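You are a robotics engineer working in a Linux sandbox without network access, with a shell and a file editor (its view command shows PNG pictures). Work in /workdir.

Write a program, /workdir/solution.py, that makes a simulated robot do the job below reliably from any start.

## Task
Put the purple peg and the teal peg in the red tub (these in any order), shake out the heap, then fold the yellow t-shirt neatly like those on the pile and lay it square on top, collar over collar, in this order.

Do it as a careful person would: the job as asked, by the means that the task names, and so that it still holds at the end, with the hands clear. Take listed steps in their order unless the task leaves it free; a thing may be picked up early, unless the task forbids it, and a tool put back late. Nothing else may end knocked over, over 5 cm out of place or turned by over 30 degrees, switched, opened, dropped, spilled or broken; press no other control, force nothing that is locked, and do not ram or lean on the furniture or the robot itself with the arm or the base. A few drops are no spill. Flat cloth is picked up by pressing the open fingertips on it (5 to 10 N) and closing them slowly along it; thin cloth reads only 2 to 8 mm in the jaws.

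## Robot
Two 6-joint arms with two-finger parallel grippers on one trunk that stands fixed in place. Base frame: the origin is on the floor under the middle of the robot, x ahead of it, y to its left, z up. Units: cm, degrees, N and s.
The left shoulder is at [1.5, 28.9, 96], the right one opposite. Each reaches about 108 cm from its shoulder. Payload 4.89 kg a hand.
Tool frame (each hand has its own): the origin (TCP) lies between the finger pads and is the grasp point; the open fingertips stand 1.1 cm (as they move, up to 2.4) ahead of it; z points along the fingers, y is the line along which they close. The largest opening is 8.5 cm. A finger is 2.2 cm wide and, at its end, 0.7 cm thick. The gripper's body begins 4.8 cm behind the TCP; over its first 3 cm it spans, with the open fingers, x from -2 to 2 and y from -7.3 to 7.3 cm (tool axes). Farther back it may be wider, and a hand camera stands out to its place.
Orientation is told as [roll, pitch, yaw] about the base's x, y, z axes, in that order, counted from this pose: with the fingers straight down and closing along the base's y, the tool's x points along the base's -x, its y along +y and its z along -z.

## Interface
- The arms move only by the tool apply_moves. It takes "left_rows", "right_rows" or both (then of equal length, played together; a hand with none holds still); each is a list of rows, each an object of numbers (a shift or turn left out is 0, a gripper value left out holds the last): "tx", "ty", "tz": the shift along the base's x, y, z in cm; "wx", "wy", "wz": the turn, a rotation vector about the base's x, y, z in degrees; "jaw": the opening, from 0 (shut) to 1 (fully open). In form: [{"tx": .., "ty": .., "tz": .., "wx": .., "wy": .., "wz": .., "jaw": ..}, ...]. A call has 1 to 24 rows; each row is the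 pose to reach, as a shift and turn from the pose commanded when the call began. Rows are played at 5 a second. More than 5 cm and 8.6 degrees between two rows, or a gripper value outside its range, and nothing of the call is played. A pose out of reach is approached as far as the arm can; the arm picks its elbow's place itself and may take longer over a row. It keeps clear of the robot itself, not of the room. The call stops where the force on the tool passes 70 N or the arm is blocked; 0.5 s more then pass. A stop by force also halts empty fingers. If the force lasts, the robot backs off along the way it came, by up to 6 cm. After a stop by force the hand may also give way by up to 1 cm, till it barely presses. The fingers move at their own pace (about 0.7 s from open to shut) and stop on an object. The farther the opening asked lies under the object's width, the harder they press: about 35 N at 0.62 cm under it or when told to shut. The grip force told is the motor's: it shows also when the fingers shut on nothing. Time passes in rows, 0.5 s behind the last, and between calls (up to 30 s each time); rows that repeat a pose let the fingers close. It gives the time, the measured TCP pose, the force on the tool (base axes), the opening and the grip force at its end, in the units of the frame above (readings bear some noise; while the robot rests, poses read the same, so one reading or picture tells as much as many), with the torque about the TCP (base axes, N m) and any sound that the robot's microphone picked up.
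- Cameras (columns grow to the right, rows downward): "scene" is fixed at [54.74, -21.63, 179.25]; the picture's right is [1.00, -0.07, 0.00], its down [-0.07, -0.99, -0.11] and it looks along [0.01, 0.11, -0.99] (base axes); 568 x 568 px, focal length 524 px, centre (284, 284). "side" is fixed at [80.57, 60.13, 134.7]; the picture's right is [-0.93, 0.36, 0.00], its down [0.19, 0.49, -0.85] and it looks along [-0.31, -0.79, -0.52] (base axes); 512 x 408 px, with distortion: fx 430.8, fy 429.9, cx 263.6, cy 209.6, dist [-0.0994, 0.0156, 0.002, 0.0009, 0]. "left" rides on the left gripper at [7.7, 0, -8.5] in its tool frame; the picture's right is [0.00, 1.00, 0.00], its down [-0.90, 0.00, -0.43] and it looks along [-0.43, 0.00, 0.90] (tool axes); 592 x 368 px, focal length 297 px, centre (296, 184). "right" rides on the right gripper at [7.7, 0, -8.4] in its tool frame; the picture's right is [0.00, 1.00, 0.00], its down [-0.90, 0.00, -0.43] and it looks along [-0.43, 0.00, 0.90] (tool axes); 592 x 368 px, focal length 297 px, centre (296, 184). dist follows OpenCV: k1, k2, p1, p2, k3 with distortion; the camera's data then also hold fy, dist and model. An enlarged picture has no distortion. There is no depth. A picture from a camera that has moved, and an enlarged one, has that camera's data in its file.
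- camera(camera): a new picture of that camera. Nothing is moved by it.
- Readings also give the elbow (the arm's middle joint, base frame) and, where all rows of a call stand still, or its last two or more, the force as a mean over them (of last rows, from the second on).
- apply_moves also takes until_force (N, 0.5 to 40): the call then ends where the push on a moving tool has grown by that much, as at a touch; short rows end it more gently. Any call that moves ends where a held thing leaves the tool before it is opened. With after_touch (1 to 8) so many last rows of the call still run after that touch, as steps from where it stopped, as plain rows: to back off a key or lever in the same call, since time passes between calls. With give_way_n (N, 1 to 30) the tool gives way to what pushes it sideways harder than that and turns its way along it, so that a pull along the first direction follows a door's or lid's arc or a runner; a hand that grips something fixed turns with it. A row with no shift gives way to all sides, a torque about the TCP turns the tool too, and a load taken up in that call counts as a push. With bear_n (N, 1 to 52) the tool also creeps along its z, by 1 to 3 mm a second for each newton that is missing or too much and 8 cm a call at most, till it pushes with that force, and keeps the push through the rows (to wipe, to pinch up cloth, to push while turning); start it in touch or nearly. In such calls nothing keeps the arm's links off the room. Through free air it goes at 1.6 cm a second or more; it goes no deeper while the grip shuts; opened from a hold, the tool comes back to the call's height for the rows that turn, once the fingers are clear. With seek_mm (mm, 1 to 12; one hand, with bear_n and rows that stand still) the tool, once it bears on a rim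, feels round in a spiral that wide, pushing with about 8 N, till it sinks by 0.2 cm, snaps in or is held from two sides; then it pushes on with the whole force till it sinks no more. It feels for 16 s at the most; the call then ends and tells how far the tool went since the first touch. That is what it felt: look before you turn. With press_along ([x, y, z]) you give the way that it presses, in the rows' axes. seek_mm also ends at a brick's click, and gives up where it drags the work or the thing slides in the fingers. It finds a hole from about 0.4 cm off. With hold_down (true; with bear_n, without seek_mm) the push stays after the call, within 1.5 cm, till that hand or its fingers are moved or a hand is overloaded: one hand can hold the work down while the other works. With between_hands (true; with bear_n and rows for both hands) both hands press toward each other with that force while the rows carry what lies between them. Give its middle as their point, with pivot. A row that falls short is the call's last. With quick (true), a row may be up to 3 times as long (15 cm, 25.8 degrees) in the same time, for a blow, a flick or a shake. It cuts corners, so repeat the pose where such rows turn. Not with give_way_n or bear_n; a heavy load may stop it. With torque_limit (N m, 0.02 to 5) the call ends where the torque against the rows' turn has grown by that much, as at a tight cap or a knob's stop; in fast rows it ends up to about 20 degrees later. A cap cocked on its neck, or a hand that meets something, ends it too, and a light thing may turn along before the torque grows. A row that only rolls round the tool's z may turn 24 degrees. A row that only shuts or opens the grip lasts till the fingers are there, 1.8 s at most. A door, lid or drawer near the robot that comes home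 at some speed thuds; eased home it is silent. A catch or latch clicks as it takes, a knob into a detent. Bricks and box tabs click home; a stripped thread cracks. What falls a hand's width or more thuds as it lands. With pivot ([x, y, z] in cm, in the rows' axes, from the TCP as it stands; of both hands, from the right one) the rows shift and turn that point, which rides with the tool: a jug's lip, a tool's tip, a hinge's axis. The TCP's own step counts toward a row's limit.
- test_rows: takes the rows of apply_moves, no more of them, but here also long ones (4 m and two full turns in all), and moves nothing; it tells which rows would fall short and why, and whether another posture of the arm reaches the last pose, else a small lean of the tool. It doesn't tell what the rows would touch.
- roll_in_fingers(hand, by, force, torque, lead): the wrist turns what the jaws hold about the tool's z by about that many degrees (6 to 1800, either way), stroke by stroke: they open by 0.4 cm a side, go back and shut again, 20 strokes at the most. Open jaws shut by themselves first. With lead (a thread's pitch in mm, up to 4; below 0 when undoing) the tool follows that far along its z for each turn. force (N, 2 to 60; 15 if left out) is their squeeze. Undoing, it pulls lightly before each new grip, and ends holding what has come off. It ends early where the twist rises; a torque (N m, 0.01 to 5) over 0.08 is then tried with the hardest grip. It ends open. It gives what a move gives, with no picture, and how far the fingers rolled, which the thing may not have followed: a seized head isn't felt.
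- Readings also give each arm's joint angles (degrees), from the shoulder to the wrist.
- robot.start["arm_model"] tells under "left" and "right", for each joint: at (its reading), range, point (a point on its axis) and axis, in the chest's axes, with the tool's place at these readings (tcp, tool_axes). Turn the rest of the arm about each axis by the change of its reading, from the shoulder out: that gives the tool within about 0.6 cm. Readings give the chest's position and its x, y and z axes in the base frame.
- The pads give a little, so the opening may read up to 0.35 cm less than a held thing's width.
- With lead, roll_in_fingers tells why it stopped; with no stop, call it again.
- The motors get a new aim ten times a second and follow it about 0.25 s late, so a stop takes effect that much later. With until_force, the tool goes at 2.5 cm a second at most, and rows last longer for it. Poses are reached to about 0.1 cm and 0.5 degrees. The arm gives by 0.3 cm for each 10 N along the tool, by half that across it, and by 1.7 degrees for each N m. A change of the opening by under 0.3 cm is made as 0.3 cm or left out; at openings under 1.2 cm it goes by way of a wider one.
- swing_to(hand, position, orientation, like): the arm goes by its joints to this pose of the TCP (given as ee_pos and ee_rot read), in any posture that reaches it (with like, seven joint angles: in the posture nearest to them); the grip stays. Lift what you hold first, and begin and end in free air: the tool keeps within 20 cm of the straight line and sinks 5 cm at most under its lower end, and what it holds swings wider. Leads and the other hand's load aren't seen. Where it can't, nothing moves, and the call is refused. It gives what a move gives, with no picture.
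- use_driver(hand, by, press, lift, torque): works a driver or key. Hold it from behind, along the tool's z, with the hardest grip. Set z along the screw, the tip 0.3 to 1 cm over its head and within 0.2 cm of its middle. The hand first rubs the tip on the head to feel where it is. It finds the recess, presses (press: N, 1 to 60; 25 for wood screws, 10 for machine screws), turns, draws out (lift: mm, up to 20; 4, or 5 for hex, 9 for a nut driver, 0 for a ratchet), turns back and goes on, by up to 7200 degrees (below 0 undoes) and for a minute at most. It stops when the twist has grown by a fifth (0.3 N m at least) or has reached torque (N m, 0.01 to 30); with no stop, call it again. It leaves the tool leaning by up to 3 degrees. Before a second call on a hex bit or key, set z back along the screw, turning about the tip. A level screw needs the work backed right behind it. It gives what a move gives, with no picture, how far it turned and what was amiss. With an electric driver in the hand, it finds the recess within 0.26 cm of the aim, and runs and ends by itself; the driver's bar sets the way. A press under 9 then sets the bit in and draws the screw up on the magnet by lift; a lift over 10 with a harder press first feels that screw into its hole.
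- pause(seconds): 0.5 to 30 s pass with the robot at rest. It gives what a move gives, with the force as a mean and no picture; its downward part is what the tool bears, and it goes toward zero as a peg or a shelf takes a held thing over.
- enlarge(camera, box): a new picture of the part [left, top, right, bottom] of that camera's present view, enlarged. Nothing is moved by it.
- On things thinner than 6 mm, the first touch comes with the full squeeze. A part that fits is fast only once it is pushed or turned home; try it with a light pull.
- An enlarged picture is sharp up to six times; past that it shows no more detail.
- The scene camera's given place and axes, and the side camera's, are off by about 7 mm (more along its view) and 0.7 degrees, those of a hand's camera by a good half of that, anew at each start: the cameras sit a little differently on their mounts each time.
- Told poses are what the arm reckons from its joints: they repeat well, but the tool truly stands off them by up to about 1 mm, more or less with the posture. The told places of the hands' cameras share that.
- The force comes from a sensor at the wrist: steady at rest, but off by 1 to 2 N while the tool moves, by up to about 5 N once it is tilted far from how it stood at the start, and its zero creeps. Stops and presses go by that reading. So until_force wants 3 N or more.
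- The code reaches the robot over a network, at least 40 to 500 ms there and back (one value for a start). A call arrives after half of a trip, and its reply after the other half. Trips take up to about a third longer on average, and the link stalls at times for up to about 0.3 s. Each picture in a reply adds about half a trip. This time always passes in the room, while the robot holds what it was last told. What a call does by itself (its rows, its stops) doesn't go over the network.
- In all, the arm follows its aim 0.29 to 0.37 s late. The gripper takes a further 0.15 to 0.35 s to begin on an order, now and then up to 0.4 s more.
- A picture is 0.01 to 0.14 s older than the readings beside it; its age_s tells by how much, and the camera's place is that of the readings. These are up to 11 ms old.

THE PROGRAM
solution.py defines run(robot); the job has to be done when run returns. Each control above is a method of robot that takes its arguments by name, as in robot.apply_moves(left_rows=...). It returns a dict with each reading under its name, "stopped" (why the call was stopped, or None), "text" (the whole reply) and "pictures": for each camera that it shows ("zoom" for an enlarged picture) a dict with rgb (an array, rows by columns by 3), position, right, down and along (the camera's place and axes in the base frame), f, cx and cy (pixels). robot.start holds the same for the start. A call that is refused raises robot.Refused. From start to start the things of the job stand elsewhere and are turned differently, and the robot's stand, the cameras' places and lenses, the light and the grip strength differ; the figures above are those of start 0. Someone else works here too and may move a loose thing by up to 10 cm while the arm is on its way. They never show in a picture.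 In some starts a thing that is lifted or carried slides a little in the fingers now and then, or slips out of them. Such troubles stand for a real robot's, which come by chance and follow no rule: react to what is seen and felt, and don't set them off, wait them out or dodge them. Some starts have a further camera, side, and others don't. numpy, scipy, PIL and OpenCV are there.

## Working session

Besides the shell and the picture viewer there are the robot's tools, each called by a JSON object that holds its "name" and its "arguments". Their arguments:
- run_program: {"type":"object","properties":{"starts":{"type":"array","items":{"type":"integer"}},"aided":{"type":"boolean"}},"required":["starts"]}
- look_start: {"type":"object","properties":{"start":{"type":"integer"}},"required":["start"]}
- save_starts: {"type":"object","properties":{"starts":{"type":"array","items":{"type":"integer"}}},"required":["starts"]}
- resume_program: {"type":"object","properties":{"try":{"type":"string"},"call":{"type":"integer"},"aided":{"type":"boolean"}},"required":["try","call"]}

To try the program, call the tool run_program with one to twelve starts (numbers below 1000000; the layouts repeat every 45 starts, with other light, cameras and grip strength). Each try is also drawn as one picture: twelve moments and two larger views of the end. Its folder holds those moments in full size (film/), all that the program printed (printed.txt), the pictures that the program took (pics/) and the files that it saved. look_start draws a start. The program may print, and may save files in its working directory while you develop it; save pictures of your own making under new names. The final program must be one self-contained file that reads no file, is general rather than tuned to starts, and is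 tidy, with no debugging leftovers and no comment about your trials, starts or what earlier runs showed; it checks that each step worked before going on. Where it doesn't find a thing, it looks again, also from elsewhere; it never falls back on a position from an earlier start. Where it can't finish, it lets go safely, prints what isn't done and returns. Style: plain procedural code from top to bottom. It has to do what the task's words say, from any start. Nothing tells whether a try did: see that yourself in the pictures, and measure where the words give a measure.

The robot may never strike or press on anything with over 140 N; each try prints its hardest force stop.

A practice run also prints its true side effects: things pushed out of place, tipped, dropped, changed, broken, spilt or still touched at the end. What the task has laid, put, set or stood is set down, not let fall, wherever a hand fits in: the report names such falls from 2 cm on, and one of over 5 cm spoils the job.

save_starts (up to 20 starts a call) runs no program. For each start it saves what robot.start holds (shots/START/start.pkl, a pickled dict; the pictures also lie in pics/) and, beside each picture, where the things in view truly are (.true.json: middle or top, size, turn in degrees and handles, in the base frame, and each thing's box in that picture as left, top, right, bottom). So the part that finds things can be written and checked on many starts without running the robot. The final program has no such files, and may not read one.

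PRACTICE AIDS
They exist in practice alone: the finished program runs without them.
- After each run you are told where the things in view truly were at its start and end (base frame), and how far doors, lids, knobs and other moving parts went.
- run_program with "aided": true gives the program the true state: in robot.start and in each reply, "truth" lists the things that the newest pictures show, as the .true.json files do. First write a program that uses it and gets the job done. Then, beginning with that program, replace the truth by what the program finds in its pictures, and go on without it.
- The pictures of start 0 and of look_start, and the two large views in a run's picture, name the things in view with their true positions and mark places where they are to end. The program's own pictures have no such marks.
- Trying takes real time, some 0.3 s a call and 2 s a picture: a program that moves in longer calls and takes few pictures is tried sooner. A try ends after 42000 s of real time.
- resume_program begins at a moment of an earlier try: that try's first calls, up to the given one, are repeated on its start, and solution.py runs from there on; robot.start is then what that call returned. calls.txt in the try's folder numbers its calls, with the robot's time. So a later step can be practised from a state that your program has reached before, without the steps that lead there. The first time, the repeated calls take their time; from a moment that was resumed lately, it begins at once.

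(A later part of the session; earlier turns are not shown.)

```bash
cd /workdir && cat src/p/1_head.py src/p/2_arm.py
```

```text
"""Put two pegs in a tub, then shake out a t-shirt, fold it and lay it on a pile.

Units are cm, degrees and N, in the robot's base frame. The pose of a hand is the
vector [x, y, z, yaw, lean_x, lean_y, opening]: where its shut fingertips are, its
roll about the fingers, which way and how far the fingers lean from straight down,
and the gap between the jaws.
"""
import cv2
import numpy as np
from scipy import ndimage
from scipy.spatial.transform import Rotation

HANDS = ("left", "right")
SIDE = {"left": 1, "right": -1}
FULL_OPENING = 8.5
FINGER_LENGTH = 2.4          # from the TCP to the shut fingertips
FINGERS_DOWN = np.diag([-1.0, 1.0, -1.0])

# The arms: the foot of each, the link lengths, and how far the wrist may be from the foot.
ARM_FOOT = {"left": np.array([6.0, 42.0, 96.0]), "right": np.array([6.0, -42.0, 96.0])}
UPPER_ARM, FOREARM, WRIST_OFFSET, WRIST_LINK, TOOL_LENGTH = 42.5, 39.2, 13.4, 10.0, 26.6
MAX_STRETCH = 80.4
MAX_ROLL = 165.0
MAX_REACH = 105.5            # of the fingertips, near the table

# Balls that cover an arm. Each row: the share of the upper arm and of the forearm, then cm
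# inward, along the wrist link, and along the tool's z, x and y, and last the radius.
BALLS = np.array(
    [[share, 0, 13.8, 0, 0, 0, 0, 9.5] for share in (0.5, 0.75, 1)]
    + [[1, 0, 1, 0, 0, 0, 0, 9.0]]
    + [[1, share, 1, 0, 0, 0, 0, 5.5] for share in (0.25, 0.45, 0.65, 0.85)]
    + [[1, 1, inward, 0, 0, 0, 0, 4.5] for inward in (-1, 6)]
    + [[1, 1, 13.4, link, 0, 0, 0, 5.7] for link in (-3, 1, 5)]
    + [[1, 1, 13.4, 10, along, 0, 0, 4.5] for along in (-3, 0.5, 4, 8, 12, 15.5)]
    + [[1, 1, 13.4, 10, 15.7, 7.7, 0, 3.3]]
    + [[1, 1, 13.4, 10, 18.8, 0, jaw, 2.7] for jaw in (-1, 1)]
    + [[1, 1, 13.4, 10, 24.4, 0, jaw, 1.0] for jaw in (-0.75, 0.75)])
LOW_BALLS = slice(6, None)   # those that can come near the table

# The map of the table top, indexed by x and y.
CELL = 0.25
MAP_CORNER = np.array([20.0, -85.0])
MAP = np.stack(np.meshgrid(np.arange(480), np.arange(600), indexing="ij"), -1) * CELL + MAP_CORNER

CRUISE = 15.0                # height over the table at which empty hands cross it
RIM_OVERHANG = 1.5           # how far the rim of a tall thing may stand out over its foot
ELBOW_ROOM = 5.5             # and how far a pinching hand wants to be from that rim
HELD_WIDTH = 0.08            # shut jaws that read more than this hold something
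THICKEST_CLOTH = 1.9         # and cloth reads less than this

HEAP_OPENING = 5.5
EDGE_OPENING = 4.2
FOLD_OPENING = 5.0
EDGE_CLEARANCE = 1.5         # how far outside a cloth's edge the outer finger comes down
EDGE_BITE = EDGE_OPENING - EDGE_CLEARANCE
EDGE_FOLLOW = 0.7
SLEEVE_DROP = 28.0           # how far the shirt hangs down from its sleeves
HEM_DROP = 39.5              # and from its hem
SWING_REACH = 36.0           # how far past the hem's place the hands swing
FOLD_ARCH = 0.8
FOLD_LEAN = 12.0
WIDTH_MARGIN = 0.2
LENGTH_MARGIN = 0.7
FLIP = "H"
SHOULDER_OPENING = 6.0
FACINGS = [150, 140, 160, 130, 170, 180]
FLIP_DRAG = 3.0
FLIP_LEAN = 15.0
CORNER_TWIST = 0.0
SIDE_STATION = 3.5
DRAG_LIFT = 9.0
DRAG_SPREAD = 8.0            # the mean distance of a folded shirt's friction from its middle

state = {}


class Mishap(Exception):
    """A step went wrong in a way that a new attempt may mend."""


class Missed(Mishap):
    """A pinch failed and left the shirt much as it lay."""


class GiveUp(Exception):
    """The job cannot be finished."""


# ---------------------------------------------------------------- plane geometry

def heading(angle):
    return np.array([np.cos(np.radians(angle)), np.sin(np.radians(angle))])


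def angle_of(vector):
    return np.degrees(np.arctan2(vector[1], vector[0]))


def left_of(vector):
    return np.array([-vector[1], vector[0]])


def axes_of(axis):
    """The rows that turn (ahead, to the left) along this axis into x and y."""
    return np.array([axis, left_of(axis)])


def unit(vector):
    return vector / (np.linalg.norm(vector, axis=-1, keepdims=True) + 1e-9)


def wrap(angle, period=360.0):
    return (angle + period / 2) % period - period / 2


def cells(mask):
    return MAP[mask]


def map_value(layer, points):
    index = np.rint((np.asarray(points)[..., :2] - MAP_CORNER) / CELL).astype(int)
    return layer[np.clip(index[..., 0], 0, layer.shape[0] - 1), np.clip(index[..., 1], 0, layer.shape[1] - 1)]


def farthest(points, direction):
    """The middle of the few points that lie farthest in this direction."""
    along = points @ direction
    return points[along > along.max() - 0.35].mean(0)


def rectangle(points):
    """The smallest rectangle round the points: middle, long axis, length and width."""
    middle, (first, second), angle = cv2.minAreaRect(points.astype(np.float32))
    axis = heading(angle if first >= second else angle + 90)
    return {"middle": np.array(middle), "axis": axis, "length": max(first, second), "width": min(first, second)}


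def outline(points, outward, stations):
    """How far the points reach outward at each station along the direction to its left."""
    along, across = points @ outward, points @ left_of(outward)
    return np.array([along[abs(across - station) < 0.5].max(initial=-1e3) for station in stations])


def edge_line(points, outward, one_end, other_end):
    """The straight edge on the outward side, between two points: a point of it and its normal."""
    stations = np.linspace(one_end @ left_of(outward), other_end @ left_of(outward), 33)
    reach = outline(points, outward, stations)
    along = stations - stations[16]
    slope = np.median((reach[16:] - reach[:17]) / (along[16:] - along[:17]))
    offset = np.median(reach - slope * along)
    on_line = abs(reach - offset - slope * along) < 0.5
    if on_line.sum() > 12:
        slope, offset = np.polyfit(along[on_line], reach[on_line], 1)
    return offset * outward + stations[16] * left_of(outward), unit(outward - slope * left_of(outward))


# ---------------------------------------------------------------- the arms

def pose(place, height, yaw, lean=(0, 0), opening=0.0):
    """A pose at a height over the table."""
    return np.array([place[0], place[1], state["table"] + height, yaw, lean[0], lean[1], opening], float)


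def shifted(start, by=(0, 0), up=0.0, opening=None):
    moved = start + np.array([by[0], by[1], up, 0, 0, 0, 0])
    if opening is not None:
        moved[6] = opening
    return moved


def tool_axes(poses):
    zero = np.zeros(len(poses))
    lean = Rotation.from_rotvec(np.radians(np.column_stack([poses[:, 5], -poses[:, 4], zero])))
    roll = Rotation.from_rotvec(np.radians(np.column_stack([zero, zero, poses[:, 3]])))
    return (lean * roll).as_matrix() @ FINGERS_DOWN


def finger_shortening(opening):
    """How far the fingertips draw back as the jaws open."""
    return 5.7 - np.sqrt(5.7 ** 2 - (opening / 2 - 0.5) ** 2)


def turned_pose(tips, turn, near_yaw, opening):
    """The pose of a hand that is turned so from pointing straight down."""
    fingers = turn.apply([0, 0, -1])
    lean = unit(fingers[:2]) * np.degrees(np.arccos(np.clip(-fingers[2], -1, 1)))
    roll = Rotation.from_rotvec(np.radians([lean[1], -lean[0], 0])).inv() * turn
    return np.array([*tips, near_yaw + wrap(np.degrees(roll.as_rotvec()[2]) - near_yaw), *lean, opening])


def measured_pose(hand, near_yaw):
    reply = state["reply"]
    turn = Rotation.from_euler("xyz", reply[hand + "_ee_rot"], degrees=True)
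    tips = reply[hand + "_ee_pos"] + turn.apply([0, 0, -FINGER_LENGTH])
    return turned_pose(tips, turn, near_yaw, min(reply[hand + "_width"], FULL_OPENING))


def arm_balls(hand, poses):
    """For each pose: the middles of the balls that cover the arm, and by how many cm it is
    out of reach or too near the table and the things on it."""
    axes = tool_axes(poses)
    fingers = axes[:, :, 2]
    flange = poses[:, :3] - TOOL_LENGTH * fingers - ARM_FOOT[hand]
    distance = np.maximum(np.hypot(flange[:, 0], flange[:, 1]), WRIST_OFFSET)
    bearing = np.arctan2(flange[:, 1], flange[:, 0]) + SIDE[hand] * np.arcsin(WRIST_OFFSET / distance)
    normal = np.column_stack([-np.sin(bearing), np.cos(bearing), 0 * bearing])
    inward = -SIDE[hand] * normal
    link = unit(np.cross(fingers, normal))
    wrist = flange - WRIST_LINK * link - WRIST_OFFSET * inward
    stretch = np.linalg.norm(wrist, axis=1, keepdims=True)
    along = (UPPER_ARM ** 2 - FOREARM ** 2 + stretch ** 2) / (2 * stretch)
    elbow = unit(wrist) * along + np.cross(unit(wrist), normal) * np.sqrt(np.maximum(UPPER_ARM ** 2 - along ** 2, 0))
    knuckle = axes[:, :, 1] * (2.0 + 0.32 * poses[:, 6:])
    parts = np.stack([elbow, wrist - elbow, inward, link, fingers, axes[:, :, 0], knuckle], 1)
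    balls = ARM_FOOT[hand] + BALLS[:, :7] @ parts

    roll = np.arctan2((axes[:, :, 1] * link).sum(1), (axes[:, :, 1] * np.cross(link, fingers)).sum(1))
    strain = np.maximum(stretch[:, 0] - MAX_STRETCH, 0) * 3 + np.maximum(np.degrees(abs(roll)) - MAX_ROLL, 0)
    low = balls[:, LOW_BALLS]
    gap = np.full(low.shape[:2], 99.0)
    for height, distances in state["obstacles"]:
        above = np.maximum(low[..., 2] - state["table"] - height, 0)
        gap = np.minimum(gap, np.hypot(np.maximum(map_value(distances, low), 0), above))
    return balls, strain + np.maximum(BALLS[LOW_BALLS, 7] + 0.6 - gap, 0).max(1)


def within_reach(hand, places, radius=MAX_REACH):
    """The places, drawn toward the arm's foot where they lie too far from it."""
    offsets = places - ARM_FOOT[hand][:2]
    return ARM_FOOT[hand][:2] + offsets * np.minimum(radius / np.linalg.norm(offsets, axis=-1, keepdims=True), 1)


def overlap(balls, other_balls):
    """By how many cm the two arms come too near each other."""
    gaps = np.linalg.norm(balls[:, :, None] - other_balls[:, None], axis=-1) - BALLS[:, 7, None] - BALLS[:, 7]
    return np.maximum(-gaps.min((1, 2)), 0)


def choose(options):
    """From each hand's (poses, costs), the cheapest poses that are in reach and clear."""
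    wanted = list(options)
    options = {hand: options.get(hand, (state[hand][None], np.zeros(1))) for hand in HANDS}
    balls, costs, strains, best = {}, {}, {}, {}
    for hand, (poses, cost) in options.items():
        balls[hand], strains[hand] = arm_balls(hand, poses)
        costs[hand] = cost + 40 * strains[hand]
        best[hand] = costs[hand].argmin()
    for weight in (0.3, 1, 4, 30):
        if not overlap(*[balls[hand][best[hand]][None] for hand in HANDS])[0]:
            break
        for hand, other in (HANDS, HANDS[::-1]):
            few = np.argsort(costs[hand])[:250]
            best[hand] = few[(costs[hand][few] + weight * overlap(balls[hand][few], balls[other][best[other]][None])).argmin()]
    tight(options, balls, strains, best)  #dev
    return {hand: options[hand][0][best[hand]] for hand in wanted}


def leaning(wish, before=None):
    """Options for choose: the wished pose with any lean, the nearer the wish and the pose before the cheaper."""
    steps = np.arange(-70, 71, 5.0)
    poses = np.tile(wish, (len(steps) ** 2, 1))
    poses[:, 4:6] += np.stack(np.meshgrid(steps, steps), -1).reshape(-1, 2)
    poses = poses[np.hypot(poses[:, 4], poses[:, 5]) <= 75]
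    cost = ((poses[:, 4:6] - wish[4:6]) ** 2).sum(1) / 400
    if before is not None:
        cost += ((poses[:, 4:6] - before[4:6]) ** 2).sum(1) / 600
    return poses, cost


def pitched(place, yaws, opening):
    """Options for choose: poses with both fingertips on the table, the more upright the cheaper."""
    poses = np.array([pose(place + 0.6 * np.sin(np.radians(2 * pitch)) * heading(yaw), 1.1 * abs(np.sin(np.radians(pitch))),
                           yaw, pitch * heading(yaw), opening) for yaw in yaws for pitch in range(-44, 61, 4)])
    return poses, (poses[:, 4:6] ** 2).sum(1) / 400 + (wrap(poses[:, 3] - yaws[0], 180) / 15) ** 2


def with_leans(wishes):
    """A run of wished poses, each given the lean that keeps it in reach and clear."""
    goals, before = [], state
    for wish in wishes:
        before = choose({hand: leaning(wish[hand], before.get(hand)) for hand in wish})
        goals.append(before)
    return goals


def tcp_and_turn(poses):
    axes = tool_axes(poses)
    return poses[:, :3] - FINGER_LENGTH * axes[:, :, 2], Rotation.from_matrix(axes)


def rows_through(goals, pace=4.5):
    """Each hand's poses, one for each row, on straight legs through the goals."""
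    now = {hand: state[hand] for hand in HANDS if any(hand in goal for goal in goals)}
    rows = {hand: [] for hand in now}
    for goal in goals:
        count = 1
        for hand in goal:
            places, turns = tcp_and_turn(np.linspace(now[hand], goal[hand], 9))
            step = np.linalg.norm(np.diff(places, axis=0), axis=1).max() / pace
            turn = np.degrees((turns[1:] * turns[:-1].inv()).magnitude()).max() / 8.2
            count = max(count, int(np.ceil(8 * max(step, turn))))
        for hand in now:
            leg = np.linspace(now[hand], goal.get(hand, now[hand]), count + 1)[1:]
            leg[:, 6] = leg[-1, 6]
            rows[hand] += list(leg)
            now[hand] = leg[-1]
    return {hand: np.array(poses) for hand, poses in rows.items()}


def play(rows, **options):
    """Plays the rows. Returns why they ended early, or None."""
    for first in range(0, len(next(iter(rows.values()))), 24):
        arguments = {}
        for hand in rows:
            poses = np.vstack([state[hand], rows[hand][first:first + 24]])
            places, turns = tcp_and_turn(poses)
            steps = np.hstack([places[1:] - places[0], np.degrees((turns[1:] * turns[0].inv()).as_rotvec())])
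            arguments[hand + "_rows"] = [dict(zip(("tx", "ty", "tz", "wx", "wy", "wz"), step)) for step in steps.tolist()]
            for row, was, opening in zip(arguments[hand + "_rows"], poses[:, 6], poses[1:, 6]):
                if opening != was:
                    row["jaw"] = float(opening / FULL_OPENING)
            state[hand] = poses[-1]
        reply = state["reply"] = state["robot"].apply_moves(**arguments, **options)
        brief(reply, len(poses) - 1, options)  #dev
        reached = {hand: measured_pose(hand, state[hand][3]) for hand in rows}
        trouble = reply["stopped"]
        if not trouble and any(np.linalg.norm(reached[hand][:3] - state[hand][:3]) > 1.5 for hand in rows):
            trouble = "a hand fell short of its goal"
        if trouble:
            for hand in rows:
                gripping = state[hand][6] < 1.4 and reached[hand][6] < 2.4
                state[hand] = shifted(reached[hand], opening=state[hand][6] if gripping else None)
            return trouble
    return None


def move(*goals, pace=4.5):
    trouble = play(rows_through(goals, pace))
    if trouble:
        raise Mishap(trouble)


def tightness(rows):
    """The worst want of reach or room along the rows, in cm."""
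    shapes = [arm_balls(hand, rows.get(hand, state[hand][None])) for hand in HANDS]
    return (overlap(shapes[0][0], shapes[1][0]) + shapes[0][1] + shapes[1][1]).max()


def parked(hand):
    return np.array([52, 36 * SIDE[hand], state["table"] + 38, 0, 0, 0, state[hand][6]])


def raised(poses):
    """The poses lifted to the height at which hands cross the table."""
    return choose({hand: leaning(shifted(low, up=max(state["table"] + CRUISE - low[2], 0))) for hand, low in poses.items()})


def travel(goal):
    """Takes hands up, across the table and down to the goal, by a way that keeps the arms apart."""
    start, above = raised({hand: state[hand] for hand in goal}), raised(goal)
    ways = [[above]]
    for hand in goal:
        ways += [[{hand: above[hand]}, above], [{**above, hand: parked(hand)}, above]]
    ways.append([{hand: parked(hand) for hand in goal}, above])
    ways = [distinct([start, *way, goal]) for way in ways]
    if ways[0]:
        move(*min(ways, key=lambda way: round(tightness(rows_through(way)), 1) + 0.01 * len(way)))


def distinct(goals):
    """The goals without those that change nothing."""
    now, kept = {hand: state[hand] for hand in HANDS}, []
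    for goal in goals:
        if any(abs(goal[hand] - now[hand]).max() > 0.01 for hand in goal):
            kept.append(goal)
            now.update(goal)
    return kept


def feel(above, depth):
    """Lowers the shut right hand from a pose until it touches. Returns the height of what it touched."""
    travel({"left": parked("left"), "right": above})
    if not play(rows_through([{"right": shifted(above, up=-depth)}], 2.0), until_force=4):
        raise GiveUp("nothing was felt where a top was seen")
    touched = state["right"][2] - 0.7 * np.sin(np.radians(np.hypot(*above[4:6])))
    move({"right": above})
    return touched


def holds(hand):
    return state[hand][6] < 1.4 and state["reply"][hand + "_width"] > HELD_WIDTH


def hold_cloth(hands):
    return all(holds(hand) and state["reply"][hand + "_width"] < THICKEST_CLOTH for hand in hands)


def check_grip(hands):
    if not hold_cloth(hands):
        raise Mishap("the cloth slipped out of the fingers")
```

```bash
cd /workdir && cat src/p/3_see.py src/p/4_pegs.py
```

```text
# ---------------------------------------------------------------- seeing

def tints(rgb):
    """Redness, yellowness and brightness of each pixel, as logarithms relative to the table's wood."""
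    level = np.log(cv2.GaussianBlur(rgb.astype(np.float32), (0, 0), 0.7) + 6)
    tint = np.dstack([level[..., 0] - level[..., 1], level[..., 1] - level[..., 2], level[..., 1]])
    wood = (abs(tint[..., 0] - 0.2) < 0.15) & (abs(tint[..., 1] - 0.35) < 0.16) & (tint[..., 2] > 4.6)
    if wood.mean() < 0.01:
        return tint - np.float32([0.17, 0.32, 5.15])
    wood &= tint[..., 1] > np.percentile(tint[wood][:, 1], 80) - 0.08
    return tint - np.median(tint[wood], 0)


def coloured(tint, colour):
    red, yellow, bright = np.moveaxis(tint, -1, 0)
    if colour == "wood":
        return (abs(red) < 0.16) & (yellow > -0.115) & (yellow < 0.25) & (bright > -0.9)
    if colour == "yellow":
        return (abs(red) < 0.25) & (yellow >= 0.25) & (bright > -1.8)
    if colour == "red":
        return (red > 0.36) & (yellow > -0.4) & (bright > -2.2)
    if colour == "purple":
        return (red > 0.0) & (yellow < -0.62) & (bright > -1.8)
    if colour == "teal":
        return (red < -0.68) & (yellow > -0.48) & (bright > -1.0)
    if colour == "blue":
        return (red < -0.28) & (yellow < -0.42) & (bright > -1.3)
    return (abs(red) < 0.3) & (yellow < -0.15) & (bright > -0.3)


def photograph(hand):
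    """A picture from a hand's camera, with its tints. The part that the fingers may hide is blanked."""
    picture = dict(state["robot"].camera(camera=hand)["pictures"][hand])
    keep(hand, picture)  #dev
    picture["tint"] = tints(picture["rgb"])
    rows, columns = np.indices(picture["rgb"].shape[:2])
    between_fingers = (state["reply"][hand + "_width"] / 2 - 1.0) / 10.8
    low = (rows - picture["cy"]) / picture["f"] > 0.13
    picture["tint"][low & (abs(columns - picture["cx"]) / picture["f"] > between_fingers)] = np.nan
    return picture


def from_above(picture, height, every=1):
    """The picture's tints on the map, for things at this height over the table. Unseen cells are NaN."""
    places = MAP[::every, ::every]
    rays = np.dstack([places, np.full(places.shape[:2], state["table"] + height)]) - picture["position"]
    right, down, depth = np.moveaxis(rays @ np.column_stack([picture[axis] for axis in ("right", "down", "along")]), -1, 0)
    scale = picture["f"] / np.maximum(depth, 1e-3)
    columns, rows = np.clip(picture["cx"] + right * scale, -9, 9999), np.clip(picture["cy"] + down * scale, -9, 9999)
    return cv2.remap(picture["tint"], columns.astype(np.float32), rows.astype(np.float32), cv2.INTER_LINEAR,
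                     borderValue=(np.nan,) * 3)


def blurred(layer, radius):
    return cv2.GaussianBlur(layer.astype(np.float32), (0, 0), radius / CELL)


def agreed(views, colour, share=0.5):
    """The cells that have the colour in this share of the views that show them."""
    votes = blurred(sum(coloured(view, colour) for view in views), 0.35)
    return votes > share * blurred(sum(np.isfinite(view[..., 0]) for view in views), 0.35) + 1e-3


def distance_from(mask):
    return cv2.distanceTransform((~mask).astype(np.uint8), cv2.DIST_L2, 5) * CELL


def patches(mask, least_area):
    """The mask's connected patches with their holes filled, largest first."""
    contours = cv2.findContours(mask.astype(np.uint8), cv2.RETR_EXTERNAL, cv2.CHAIN_APPROX_SIMPLE)[0]
    contours = [contour for contour in contours if cv2.contourArea(contour) * CELL ** 2 >= least_area]
    return [cv2.drawContours(np.zeros(mask.shape, np.uint8), [contour], 0, 1, -1) > 0
            for contour in sorted(contours, key=cv2.contourArea, reverse=True)]


def hull(mask):
    corners = cv2.convexHull(cv2.findNonZero(mask.astype(np.uint8)))
    return cv2.fillConvexPoly(np.zeros(mask.shape, np.uint8), corners, 1) > 0


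def viewpoints(place, height, direction, slant=25):
    """Options for choose: poses whose camera, at this height, looks at the place along a direction."""
    poses = []
    slants = np.arange(slant, 56, 3.0)
    for each in slants:
        view = pose(place - height * np.tan(np.radians(each)) * heading(direction), height, direction,
                    (each - 16) * heading(direction), FULL_OPENING)
        view[:3] -= tool_axes(view[None])[0] @ [7.7, 0, -8.5 - FINGER_LENGTH]
        poses.append(view)
    return np.array(poses), (slants - slant) / 10


def look(place, height=58):
    """Pictures of the place from both hands."""
    travel(choose({hand: viewpoints(place, height, -33 * SIDE[hand]) for hand in HANDS}))
    return [photograph(hand) for hand in HANDS]


def map_table(pictures):
    """Notes the table top, the room that is free for cloth, and the things that the hands must clear."""
    views = [from_above(picture, 0) for picture in pictures]
    free = np.any([blurred(coloured(view, "wood") | coloured(view, "yellow"), 0.6) > 0.5 for view in views], 0)
    for shirt in patches(agreed(views, "yellow", 0.3), 60):
        free |= hull(shirt) & (distance_from(shirt) < 3)
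    for tub in patches(agreed([from_above(picture, 2.8) for picture in pictures], "red", 0.3), 40):
        free &= ~tub
    largest = patches(free, 500)
    if not largest:
        raise Mishap("the table is not in view")
    state["top"] = hull(largest[0])
    state["room"] = distance_from(~free) - distance_from(free)
    unseen = np.all([np.isnan(view[..., 0]) for view in views], 0)
    things = ~free & (distance_from(unseen | ~state["top"]) > 1.5)
    low = distance_from(agreed(views, "red", 0.3)) < 2.5
    middling = distance_from(agreed(views, "blue", 0.3)) < 6
    state["obstacles"] = [(0.0, distance_from(state["top"]))]
    for height, part in ((3.2, things & low), (4.5, things & middling)):
        found = patches(part, 40)
        if found:
            state["obstacles"].append((height, distance_from(np.any(found, 0))))
    state["elbow room"] = np.full(free.shape, 99.0)
    for tall in patches(things & ~low & ~middling, 40):
        box = rectangle(cells(tall))
        beyond = abs((MAP - box["middle"]) @ axes_of(box["axis"]).T) - [box["length"] / 2, box["width"] / 2]
        rim = (beyond.max(-1) < RIM_OVERHANG) & (distance_from(tall) < 5)
        state["elbow room"] = np.minimum(state["elbow room"], distance_from(rim))
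    state["obstacles"].append((9.0, state["elbow room"]))


def survey():
    """Finds the table, its height by sight and then by touch, and returns the middle of the work."""
    state["table"] = min(state[hand][2] for hand in HANDS) - 28
    travel({hand: np.array([46, 20 * SIDE[hand] - 4, 128, -15 * SIDE[hand], 5, -2 * SIDE[hand], FULL_OPENING])
            for hand in HANDS})
    pictures = [photograph(hand) for hand in HANDS]
    heights, mismatch = np.arange(-22, 22, 0.5), []
    for height in heights:
        first, second = [from_above(picture, height, 3) for picture in pictures]
        both = np.isfinite(first[..., 0] + second[..., 0])
        differ = sum(coloured(first, colour) != coloured(second, colour) for colour in ("wood", "red", "purple", "teal"))
        mismatch.append(differ[both].mean() if both.any() else 9)
    state["table"] += heights[ndimage.gaussian_filter1d(np.array(mismatch), 1.5).argmin()]
    note("table by sight", state["table"])  #dev
    map_table(pictures)

    bare = np.all([~coloured(from_above(picture, 0), "yellow") for picture in pictures], 0) & (state["room"] > 0)
    ease = np.minimum(distance_from(~bare), 8) - 0.05 * np.linalg.norm(MAP - [65, -10], axis=-1)
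    spot = MAP.reshape(-1, 2)[ease.argmax()]
    state["table"] = feel(pose(spot, 4, 0), 9)
    note("table by touch", state["table"], spot)  #dev
    map_table(pictures)
    return pictures


def find_shirt(pictures, height, share=0.5):
    """The shirt's cells on the map and the views that they were taken from."""
    views = [from_above(picture, height) for picture in pictures]
    yellow = agreed(views, "yellow", share)
    yellow = distance_from(distance_from(yellow) > 0.8) > 0.8
    found = patches(yellow, 60)
    if not found:
        raise Mishap("the shirt is not in view")
    state["shirt"] = cells(found[0]).mean(0)
    return found[0], views


def with_print(shirt, views):
    """The shirt's cells with those of its print, which may lie along its edge."""
    painted = (agreed(views, "white", 0.6) | agreed(views, "teal", 0.6)) & (distance_from(~state["top"]) > 1)
    both = shirt | (painted & (distance_from(shirt) < 6))
    return patches(distance_from(distance_from(both) > 1.5) > 1.5, 60)[0]


def print_area(shirt, views, colours):
    """How many square cm of the shirt show these colours of its print."""
    inside = distance_from(~hull(shirt)) > 0.8
    return sum((agreed(views, colour, 0.4) & inside).sum() for colour in colours) * CELL ** 2


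def measure_shirt(shirt, axis):
    """The frame of a shirt, spread or folded, whose collar lies along about this axis: the middle of its
    lower edge, its axis, the body's width and length, and how far it reaches out to either side."""
    points = cells(shirt)
    low, high = np.percentile(points @ axis, (1, 99))
    high = min(low + 19, high - 3.5)
    edges = [edge_line(points, side * left_of(axis), (low + 2.5) * axis, high * axis) for side in (1, -1)]
    left = unit(edges[0][1] - edges[1][1])
    axis = -left_of(left)
    middle = (edges[0][0] + edges[1][0]) / 2
    width = (edges[0][0] - edges[1][0]) @ left
    origin = middle - np.median(outline(points - middle, -axis, np.linspace(-0.4, 0.4, 9) * width)) * axis
    length = np.sort(outline(points - origin, axis, np.arange(-8, 9, 2)))[-3]
    return {"origin": origin, "axis": axis, "width": width, "length": length, "middle": origin + length / 2 * axis,
            "sides": [((points - origin) @ (side * left)).max() for side in (1, -1)], "area": len(points) * CELL ** 2}


def find_pile(pictures):
    for picture in pictures:
        found = patches(coloured(from_above(picture, 3), "blue") & (distance_from(state["top"]) < 3), 60)
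        if found:
            return {"middle": cells(found[0]).mean(0), "height": 4.0}
    return None


def pile_pictures():
    """Pictures of the pile from two sides."""
    place, pictures = state["pile"]["middle"], []
    for direction in (-42, 42):
        direction += angle_of(place - ARM_FOOT["right"][:2])
        travel({"left": parked("left"), **choose({"right": viewpoints(place, 40, direction)})})
        pictures.append(photograph("right"))
    return pictures


def collar_end(pictures, folded, height):
    """The direction, along the rectangle of a folded shirt, of the end at which its collar shows."""
    brightness = np.nanmean([from_above(picture, height)[..., 2] for picture in pictures] + [MAP[..., 0] * 0], 0)
    detail = abs(blurred(brightness, 0.25) - blurred(brightness, 0.8))
    along = (MAP - folded["middle"]) @ folded["axis"]
    central = abs((MAP - folded["middle"]) @ left_of(folded["axis"])) < 5.5
    ahead, behind = [detail[central & (abs(end * along - folded["length"] / 2 + 4.7) < 2.3)].mean() for end in (1, -1)]
    note("collar detail", round(ahead, 4), round(behind, 4))  #dev
    return folded["axis"] * (1 if ahead > behind else -1)


def measure_pile(pictures, height):
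    """The frame of the pile's top shirt."""
    views = [from_above(picture, height - 1.0) for picture in pictures]
    found = patches(agreed(views, "blue", 0.6) & (distance_from(state["top"]) < 5), 150)
    if not found:
        raise Mishap("the pile is not in view")
    axis = collar_end(pictures, rectangle(cells(found[0])), height - 0.5)
    return {**measure_shirt(found[0], axis), "height": height}


def locate_pile():
    """Looks at the pile until it is found where it was expected. Returns the last pictures."""
    for _ in range(3):
        pictures = pile_pictures()
        before, state["pile"] = state["pile"], measure_pile(pictures, state["pile"]["height"])
        note("pile", state["pile"]); snap("pile")  #dev
        if np.linalg.norm(state["pile"]["middle"] - before["middle"]) < 5:
            break
    return pictures


def study_pile(pictures):
    """Finds the pile, feels its height and measures its top shirt."""
    state["pile"] = search(find_pile, pictures, "pile")
    pictures = locate_pile()
    spot = state["pile"]["middle"] - 3 * unit(state["pile"]["middle"] - ARM_FOOT["right"][:2])
    height = feel(choose({"right": leaning(pose(spot, 11, 90))})["right"], 10) - state["table"]
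    state["pile"] = measure_pile(pictures, height)
    note("pile felt", state["pile"])  #dev


# ---------------------------------------------------------------- the pegs

def find_thing(pictures, colour, height, lengths, widths):
    """The rectangle of a thing of this colour and size on the table, or None."""
    for picture in pictures:
        view = from_above(picture, height)
        mask = coloured(view, colour) & (distance_from(state["top"]) < lengths[0] / 2)
        for shirt in patches(coloured(view, "yellow"), 60):
            mask &= ~hull(shirt)
        for patch in patches(distance_from(distance_from(mask) > 0.5) > 0.5, 3):
            thing = rectangle(cells(patch))
            whole = np.isfinite(view[distance_from(patch) < 0.8]).all()
            if whole and lengths[0] < thing["length"] < lengths[1] and widths[0] < thing["width"] < widths[1]:
                return thing
    return None


def find_peg(pictures, colour):
    return find_thing(pictures, colour, 1.0, (6, 11.5), (0.8, 4.5))


def find_tub(pictures):
    return find_thing(pictures, "red", 2.6, (12, 19), (6.5, 13))


def search(finder, pictures, name):
    """What the finder makes of the pictures; failing that, of new ones from all over the table."""
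    thing = finder(pictures)
    top = cells(state["top"])
    near = top[np.linalg.norm(top, axis=1) < 105].mean(0)
    for offset in ((0, 0), (-15, 0), (0, -22), (0, 22), (12, -10)):
        if thing is not None:
            break
        thing = finder(look(near + offset, 52))
    if thing is None:
        raise GiveUp("the %s was not found" % name)
    return thing


def in_tub(peg, tub):
    offset = peg["middle"] - tub["middle"]
    return (abs(offset @ tub["axis"]) < tub["length"] / 2 - 2.5
            and abs(offset @ left_of(tub["axis"])) < tub["width"] / 2 - 0.8)


def nearer_hand(place):
    return min(HANDS, key=lambda hand: np.linalg.norm(place - ARM_FOOT[hand][:2]))


def home_in(hand, thing, finder, height, opening):
    """Hovers over a thing and looks again until it is found right below the hand."""
    other = HANDS[1 - HANDS.index(hand)]
    for _ in range(4):
        wish = pose(thing["middle"], height, wrap(angle_of(thing["axis"]), 180), opening=opening)
        travel({other: parked(other), **choose({hand: leaning(wish)})})
        seen = finder([photograph(hand)])
        if seen is None:
            travel(choose({hand: leaning(pose(thing["middle"] - [8, 0], 32, 0, opening=opening))}))
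            seen = finder([photograph(hand)])
            if seen is None:
                break
        elif np.linalg.norm(seen["middle"] - thing["middle"]) < 2.5:
            return seen
        thing = seen
    raise Mishap("a thing is no longer where it was seen")


def put_peg_in_tub(colour, peg, tub, corner):
    hand = nearer_hand(peg["middle"])
    peg = home_in(hand, peg, lambda pictures: find_peg(pictures, colour), 9, 5.5)
    note(colour, peg); snap("peg")  #dev
    yaw = state[hand][3] + wrap(angle_of(peg["axis"]) - state[hand][3], 180)
    grasp = shifted(choose({hand: pitched(peg["middle"], [yaw], 5.5)})[hand], up=0.3)
    move({hand: shifted(grasp, up=2.5)})
    if play(rows_through([{hand: grasp}], 1.0), until_force=8):
        raise Mishap("the fingers came down on something")
    move({hand: shifted(grasp, opening=1.3)})
    move({hand: shifted(state[hand], up=8)})
    if not 1.4 < state["reply"][hand + "_width"] < 2.4:
        raise Mishap("the peg is not in the fingers")

    tub = home_in(hand, tub, find_tub, 19, 1.3)
    note("tub", tub); snap("tub")  #dev
    axis = tub["axis"] * np.sign(tub["axis"] @ heading(state[hand][3]))
    spot = tub["middle"] + corner * (1.5 * left_of(axis) + 1.8 * axis)
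    over = pose(spot, 4.5, state[hand][3] + wrap(angle_of(axis) - state[hand][3]), opening=1.3)
    move({hand: over})
    play(rows_through([{hand: shifted(over, up=-3.8)}], 1.0), until_force=5)
    if state[hand][2] - state["table"] > 3.0:
        raise Mishap("the peg does not go into the tub")
    move({hand: shifted(state[hand], opening=2.6)})
    move({hand: shifted(over, up=14.5, opening=2.6)})
    return [photograph(hand)]


def put_pegs_in_tub(pictures):
    tub = search(find_tub, pictures, "red tub")
    pegs = {colour: search(lambda new: find_peg(new, colour), pictures, colour + " peg") for colour in ("purple", "teal")}
    for _ in range(6):
        outside = [colour for colour in pegs if not in_tub(pegs[colour], tub)]
        if not outside:
            return
        for colour in outside:
            try:
                put_peg_in_tub(colour, pegs[colour], tub, 1 if colour == "purple" else -1)
            except Mishap as mishap:
                note("MISHAP", mishap)  #dev
                let_go()
                break
        pictures = look(np.mean([tub["middle"]] * 2 + [peg["middle"] for peg in pegs.values()], 0), 52)
        tub = search(find_tub, pictures, "red tub")
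        pegs = {colour: search(lambda new: find_peg(new, colour), pictures, colour + " peg") for colour in pegs}
        note("pegs", [in_tub(peg, tub) for peg in pegs.values()]); snap("pegs")  #dev
    raise GiveUp("a peg would not go into the tub")
```

```bash
cd /workdir && cat src/p/5_cloth.py | head -270
```

```text
# ---------------------------------------------------------------- pinching cloth

def pinch(places, across, opening, turn, follows, height, steps):
    """Presses each hand's open fingertips on the cloth at its place and shuts them along a direction, in so
    many steps. Each hand shifts by its follow as it shuts, and it can turn on by turn afterwards."""
    square = wrap(angle_of(across) - 90, 180)
    yaws = [yaw + twist for yaw in (square, square - 180, square + 180) if abs(yaw) < 140 and abs(yaw + turn) < 150
            for twist in (0, -10, 10, -20, 20, -30, 30, -40, 40)]
    if len(places) == 1:
        travel({hand: parked(hand) for hand in HANDS if hand not in places})
    poses = choose({hand: pitched(place, yaws or [square], opening) for hand, place in places.items()})
    down, rows = {}, {}
    for hand in poses:
        down[hand], shut = shifted(poses[hand], up=height), shifted(poses[hand], follows[hand], height, 0.0)
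        down[hand][:3] += finger_shortening(opening) * tool_axes(down[hand][None])[0, :, 2]
        rows[hand] = np.vstack([np.linspace(down[hand], shifted(shut, opening=1.4), steps + 1)[1:], shut])
    travel({hand: shifted(down[hand], up=2.4) for hand in down})
    if play(rows_through([down], 0.9)) or any(state["reply"][hand + "_contact_force"][2] > 28 for hand in down):
        state["elbow room"] -= 1.0
        raise Missed("the fingers came down on something")
    if play(rows) or not hold_cloth(down):
        raise Missed("the fingers caught no cloth")
    hand_shots("pinch", down)  #dev


def pinch_edge(grips, across, turn=0.0, opening=EDGE_OPENING, height=0.0):
    """Pinches the shirt's edge at each hand's grip. The outer finger sweeps the edge toward the inner one."""
    inward = {hand: across * np.sign((state["shirt"] - grips[hand]) @ across) for hand in grips}
    pinch({hand: grips[hand] + (opening / 2 - EDGE_CLEARANCE) * inward[hand] for hand in grips}, across, opening, turn,
          {hand: EDGE_FOLLOW * opening / 2 * inward[hand] for hand in grips}, height, 4)


def release(aways, opening=3.5):
    """Opens the jaws and draws each hand off the cloth in its direction."""
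    move({hand: shifted(state[hand], opening=opening) for hand in aways})
    move(*with_leans([{hand: shifted(state[hand], share * aways[hand], up) for hand in aways}
                      for share, up in ((1, 0.3), (1.3, 5))]), pace=2.5)


def let_go():
    """Lowers whatever the hands hold to the table, opens them and lifts them clear."""
    holding = [hand for hand in HANDS if holds(hand)]
    if any(state[hand][2] > state["table"] + 9 for hand in holding):
        for hand in HANDS:
            if hand not in holding:
                play(rows_through([{hand: shifted(state[hand], up=3)}, {hand: parked(hand)}]))
        room = np.minimum(state["room"], 16) - 0.15 * np.linalg.norm(MAP - [70, -5], axis=-1)
        state["shirt"] = MAP.reshape(-1, 2)[room.argmax()]
        across = state["shirt"] - np.mean([state[hand][:2] for hand in holding], 0)
        over = {hand: shifted(state[hand], across) for hand in holding}
        low = {hand: pose(over[hand][:2], 2.0, over[hand][3], opening=over[hand][6]) for hand in holding}
        play(rows_through(with_leans([over, low]), 3.0))
    shut = [hand for hand in HANDS if state[hand][6] < 1.4]
    if shut:
        play(rows_through([{hand: shifted(state[hand], opening=4.0) for hand in shut}]))
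    play(rows_through([raised({hand: state[hand] for hand in HANDS})]))


def persist(step, *arguments):
    """Runs a step that begins with a look at the shirt, and runs it again after a missed pinch."""
    for _ in range(2):
        try:
            return step(*arguments)
        except Missed as missed:
            note("MISSED", missed)  #dev
            let_go()
    return step(*arguments)


def see_shirt(height, share=0.5):
    return find_shirt(look(state["shirt"]), height, share)


# ---------------------------------------------------------------- shaking out

def find_site(footprint, reached, angles, wish):
    """The place and direction on the table at which a footprint has room and the hands reach their
    points. All are given as (ahead, to the left); reached lists (hand, point, radius)."""
    origins = MAP[::4, ::4].reshape(-1, 2)
    origins = origins[np.linalg.norm(origins - wish, axis=1) < 30]
    best = (np.inf, None, None)
    for angle in angles:
        frame = axes_of(heading(angle))
        room = map_value(state["room"], origins[:, None] + footprint @ frame).min(1)
        cost = np.maximum(2.0 - room, 0) ** 2 + 0.04 * np.linalg.norm(origins - wish, axis=1) + abs(angle - angles[0]) / 10
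        for hand, point, radius in reached:
            places = origins + point @ frame
            cost += np.maximum(np.linalg.norm(places - ARM_FOOT[hand][:2], axis=1) - radius, 0) ** 2 / 30
            cost += np.maximum(ELBOW_ROOM - map_value(state["elbow room"], places), 0) ** 2 / 8
        if cost.min() < best[0]:
            best = (cost.min(), origins[cost.argmin()], frame[0])
    note("site", best[0], best[1], angle_of(best[2]))  #dev
    return best[1:]


def covering(profile):
    """Points all over a symmetric shape, given as (ahead, half width) pairs."""
    stations, halves = np.transpose(profile)
    return np.array([(ahead, share * np.interp(ahead, stations, halves))
                     for ahead in np.union1d(stations, np.arange(stations[0], stations[-1], 3))
                     for share in np.linspace(-1, 1, 11)])


def pair(middle, axis, span, height, yaws, lean=0.0):
    """Poses for two hands that hold an edge square to the axis."""
    return {hand: pose(middle + SIDE[hand] * span / 2 * left_of(axis), height, yaws[hand], lean * axis) for hand in HANDS}


def hand_span():
    return np.linalg.norm(state["left"][:2] - state["right"][:2])


def hand_turn(places, axis):
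    """By how much the line between the hands must turn to lie square to the axis."""
    return wrap(angle_of(left_of(axis)) - angle_of(places["left"][:2] - places["right"][:2]))


def draw_taut(goal):
    """Moves the hands toward a goal until the cloth between them pulls."""
    check_grip(HANDS)
    play(rows_through([goal], 0.5), until_force=3)
    check_grip(HANDS)


def hang_and_shake(middle, axis, drop, loose, widest):
    """Lifts the pinched shirt clear of the table, draws it taut between the hands and shakes it.
    Returns the hands' yaws."""
    start, span = (state["left"][:2] + state["right"][:2]) / 2, hand_span()
    turn = hand_turn(state, axis)
    loose = max(loose, span - 1)
    widest = max(widest, loose + 3)
    wishes = []
    for share, rise in ((0, 0.25), (0.15, 0.55), (0.4, 0.8), (0.7, 1)):
        wishes.append(pair(start + share * (middle - start), heading(angle_of(axis) - (1 - share) * turn),
                           span + share * (loose - span), rise * (drop + 3),
                           {hand: state[hand][3] + share * turn for hand in HANDS}))
    yaws = {hand: state[hand][3] + turn for hand in HANDS}
    *goals, highest = with_leans(wishes + [pair(middle, axis, widest, drop + 14, yaws)])
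    taut = {hand: shifted(highest[hand], up=-11) for hand in HANDS}
    move(*goals, {hand: shifted(taut[hand], -SIDE[hand] * (widest - loose) / 2 * left_of(axis)) for hand in HANDS})
    draw_taut(taut)
    high, = with_leans([{hand: shifted(state[hand], up=11) for hand in HANDS}])
    if play({hand: np.repeat([high[hand], state[hand]] * 2, (2, 2, 2, 4), 0) for hand in HANDS}, quick=True):
        raise Mishap("the shake was cut short")
    check_grip(HANDS)
    fixed_shots("hang")  #dev
    return yaws


def shake_by_ends():
    """Takes the heap by its two ends, shakes it and lays it down sideways. Returns the direction of the free edge."""
    shirt = see_shirt(0.5, 0.85)[0]
    snap("heap", shirt)  #dev
    points = cells(shirt)
    angle = max(range(-135, 45, 3), key=lambda each: np.ptp(points @ heading(each)))
    places = {}
    for hand in HANDS:
        end = farthest(points, -SIDE[hand] * heading(angle))
        places[hand] = points[np.linalg.norm(points - end, axis=1) < 5].mean(0)
    start = SLEEVE_DROP - 3
    origin, axis = find_site(covering([(3, 10), (10, 15), (start - 8, 16.5), (start - 0.5, 16.5)]),
                             [("right", (start, -21), 98), ("right", (0, -20), 96), ("left", (0, 20), 78)],
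                             [90, 86, 82, 94], points.mean(0) - [2, 19])
    note("ends", places)  #dev
    pinch(places, left_of(heading(angle)), HEAP_OPENING, hand_turn(places, axis), dict.fromkeys(HANDS, (0, 0)), 0.2, 0)
    yaws = hang_and_shake(origin + start * axis, axis, SLEEVE_DROP, 35, 44)
    move(*with_leans([pair(origin + ahead * axis, axis, hand_span() - slack, height, yaws)
                      for ahead, height, slack in ((start - 5, SLEEVE_DROP - 8, 0.5), (10, 10.5, 1), (0, 2.0, 2))]), pace=3.5)
    release(dict.fromkeys(HANDS, -0.5 * axis), 5.0)
    state["shirt"] = origin + 12 * axis
    return axis


def shake_by_hem(outward):
    """Takes the shirt by the corners of the hem that lies outward, shakes it and swings it out face down,
    with the hem toward the robot. Returns the direction of the collar."""
    shirt, views = see_shirt(0.5)
    snap("lay1", shirt)  #dev
    note("print", *[print_area(shirt, views, (colour,)) for colour in ("red", "teal", "blue", "white")])  #dev
    face_up = print_area(shirt, views, ("teal", "white")) > 1.5 * print_area(shirt, views, ("red",)) + 3
    corners = [farthest(cells(shirt), heading(angle_of(outward) + turn)) for turn in (38, -38)]
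    along = unit(corners[0] - corners[1])
    grips = dict(zip(HANDS if face_up else HANDS[::-1], (corners[0] - 1.5 * along, corners[1] + 1.5 * along)))
    hem, axis = find_site(covering([(-2.5, 8), (-0.5, 16), (2, 17), (6, 16), (19, 15.5), (24, 19), (30, 23), (36, 23), (41, 10)]),
                          [(hand, (ahead, aside * SIDE[hand]), 97) for hand in HANDS
                           for ahead, aside in ((SWING_REACH, 14), (32, 20), (3, 15.5))],
                          [0, -4, 4, -8, 8, -12, 12, -16, 16], state["shirt"] - [20, -7])
    note("hem", corners, face_up)  #dev
    pinch_edge(grips, left_of(along), hand_turn(grips, axis))
    yaws = hang_and_shake(hem + (SWING_REACH - 26) * axis, axis, HEM_DROP, 24, 32)

    far, landed = with_leans([pair(hem + SWING_REACH * axis, axis, hand_span(), HEM_DROP + 5.5, yaws, 15),
                              pair(hem + EDGE_BITE * axis, axis, hand_span() - 1, 1.3, yaws, 20)])
    move({hand: shifted(far[hand], -26 * axis, -3) for hand in HANDS})
    rows = {}
    for hand in HANDS:
        throw = [shifted(far[hand], back * axis, up) for back, up in ((-18, -2), (-8, -1), (0, 0), (-1, -7), (-4, -14))]
        rows[hand] = np.vstack([throw, np.linspace(throw[-1], landed[hand], 10)[1:]])
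    note("swing", far, landed, [arm_balls(hand, rows[hand])[1].max() for hand in HANDS])  #dev
    if play(rows, quick=True):
        raise Mishap("the swing was cut short")
    check_grip(HANDS)
    release(dict.fromkeys(HANDS, -1.5 * axis))
    state["shirt"] = hem + 20 * axis
    return axis


def see_spread_shirt(axis):
    """The cells and the frame of the shirt, which has to lie flat and face down."""
    shirt, views = see_shirt(0.5)
    frame = measure_shirt(shirt, axis)
    note("frame", frame); snap("lay2", shirt)  #dev
    if print_area(shirt, views, ("red", "teal", "white")) > 15:
        raise Mishap("the shirt lies face up")
    if frame["width"] < 0.66 * frame["length"] or frame["length"] < 1.15 * frame["width"]:
        raise Mishap("the shirt does not lie flat")
    return shirt, frame


# ---------------------------------------------------------------- folding

def fold_over(grips, line, outward, rests):
    """Pinches an edge at each hand's grip and carries it in an arch across a line, to rest at a height."""
    pinch_edge(grips, outward)
    carry_over(grips, line, outward, rests)


def carry_over(grips, line, outward, rests):
    wishes = []
    for angle in (35, 70, 105, 145, 180):
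        wish, share = {}, angle / 180
        for hand, grip in grips.items():
            radius = max((grip - line) @ outward - EDGE_BITE, 1.0)
            beyond = (state[hand][:2] - line) @ outward
            slack = np.interp(radius, (4, 10), (-0.5, 0.6))
            aside = radius * heading(angle)[0] + (beyond - radius) * max(1 - 2 * share, 0) + slack * share
            wish[hand] = pose(within_reach(hand, state[hand][:2] + (aside - beyond) * outward),
                              FOLD_ARCH * radius * heading(angle)[1] + rests[hand] * min(1.6 * share + 0.3, 1),
                              state[hand][3], FOLD_LEAN * share * outward)
        wishes.append(wish)
    move(*with_leans(wishes), pace=3.0)
    check_grip(grips)
    hand_shots("fold", grips)  #dev
    release(dict.fromkeys(grips, -3.0 * outward), 3.0)


def side_grips(shirt, frame, far_hand, outward):
    """Where to take a side of the shirt: its sleeve by the far hand, and by the other hand near the hem,
    where there is room."""
    points = cells(shirt)
    ahead = (points - frame["origin"]) @ frame["axis"]
    edge = np.array([farthest(points[abs(ahead - station) < 0.6], outward) for station in np.arange(2.4, 6)])
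    low = edge[np.minimum(map_value(state["elbow room"], edge), ELBOW_ROOM).argmax()]
    sleeve = farthest(points[ahead > frame["length"] / 2], unit(outward + 0.3 * frame["axis"])) - 0.5 * frame["axis"]
    return {hand: sleeve if hand == far_hand else low for hand in HANDS}


def fold_side(shirt, frame, far_hand, line, outward, layers):
    """Folds what lies beyond a line in across it. Returns the shirt's cells afterwards."""
    for attempts_left in range(4, -1, -1):
        grips = side_grips(shirt, frame, far_hand, outward)
        grips = {hand: grip for hand, grip in grips.items() if (grip - line) @ outward > 2.2}
        note("side", far_hand, grips, line, outward)  #dev
        if not grips:
            return shirt
        if not attempts_left:
            raise Mishap("a side of the shirt would not fold in")
        try:
            fold_over(grips, line, outward, {hand: 1.3 + 0.5 * layers if hand == far_hand else 1.6 for hand in grips})
        except Missed as missed:
```

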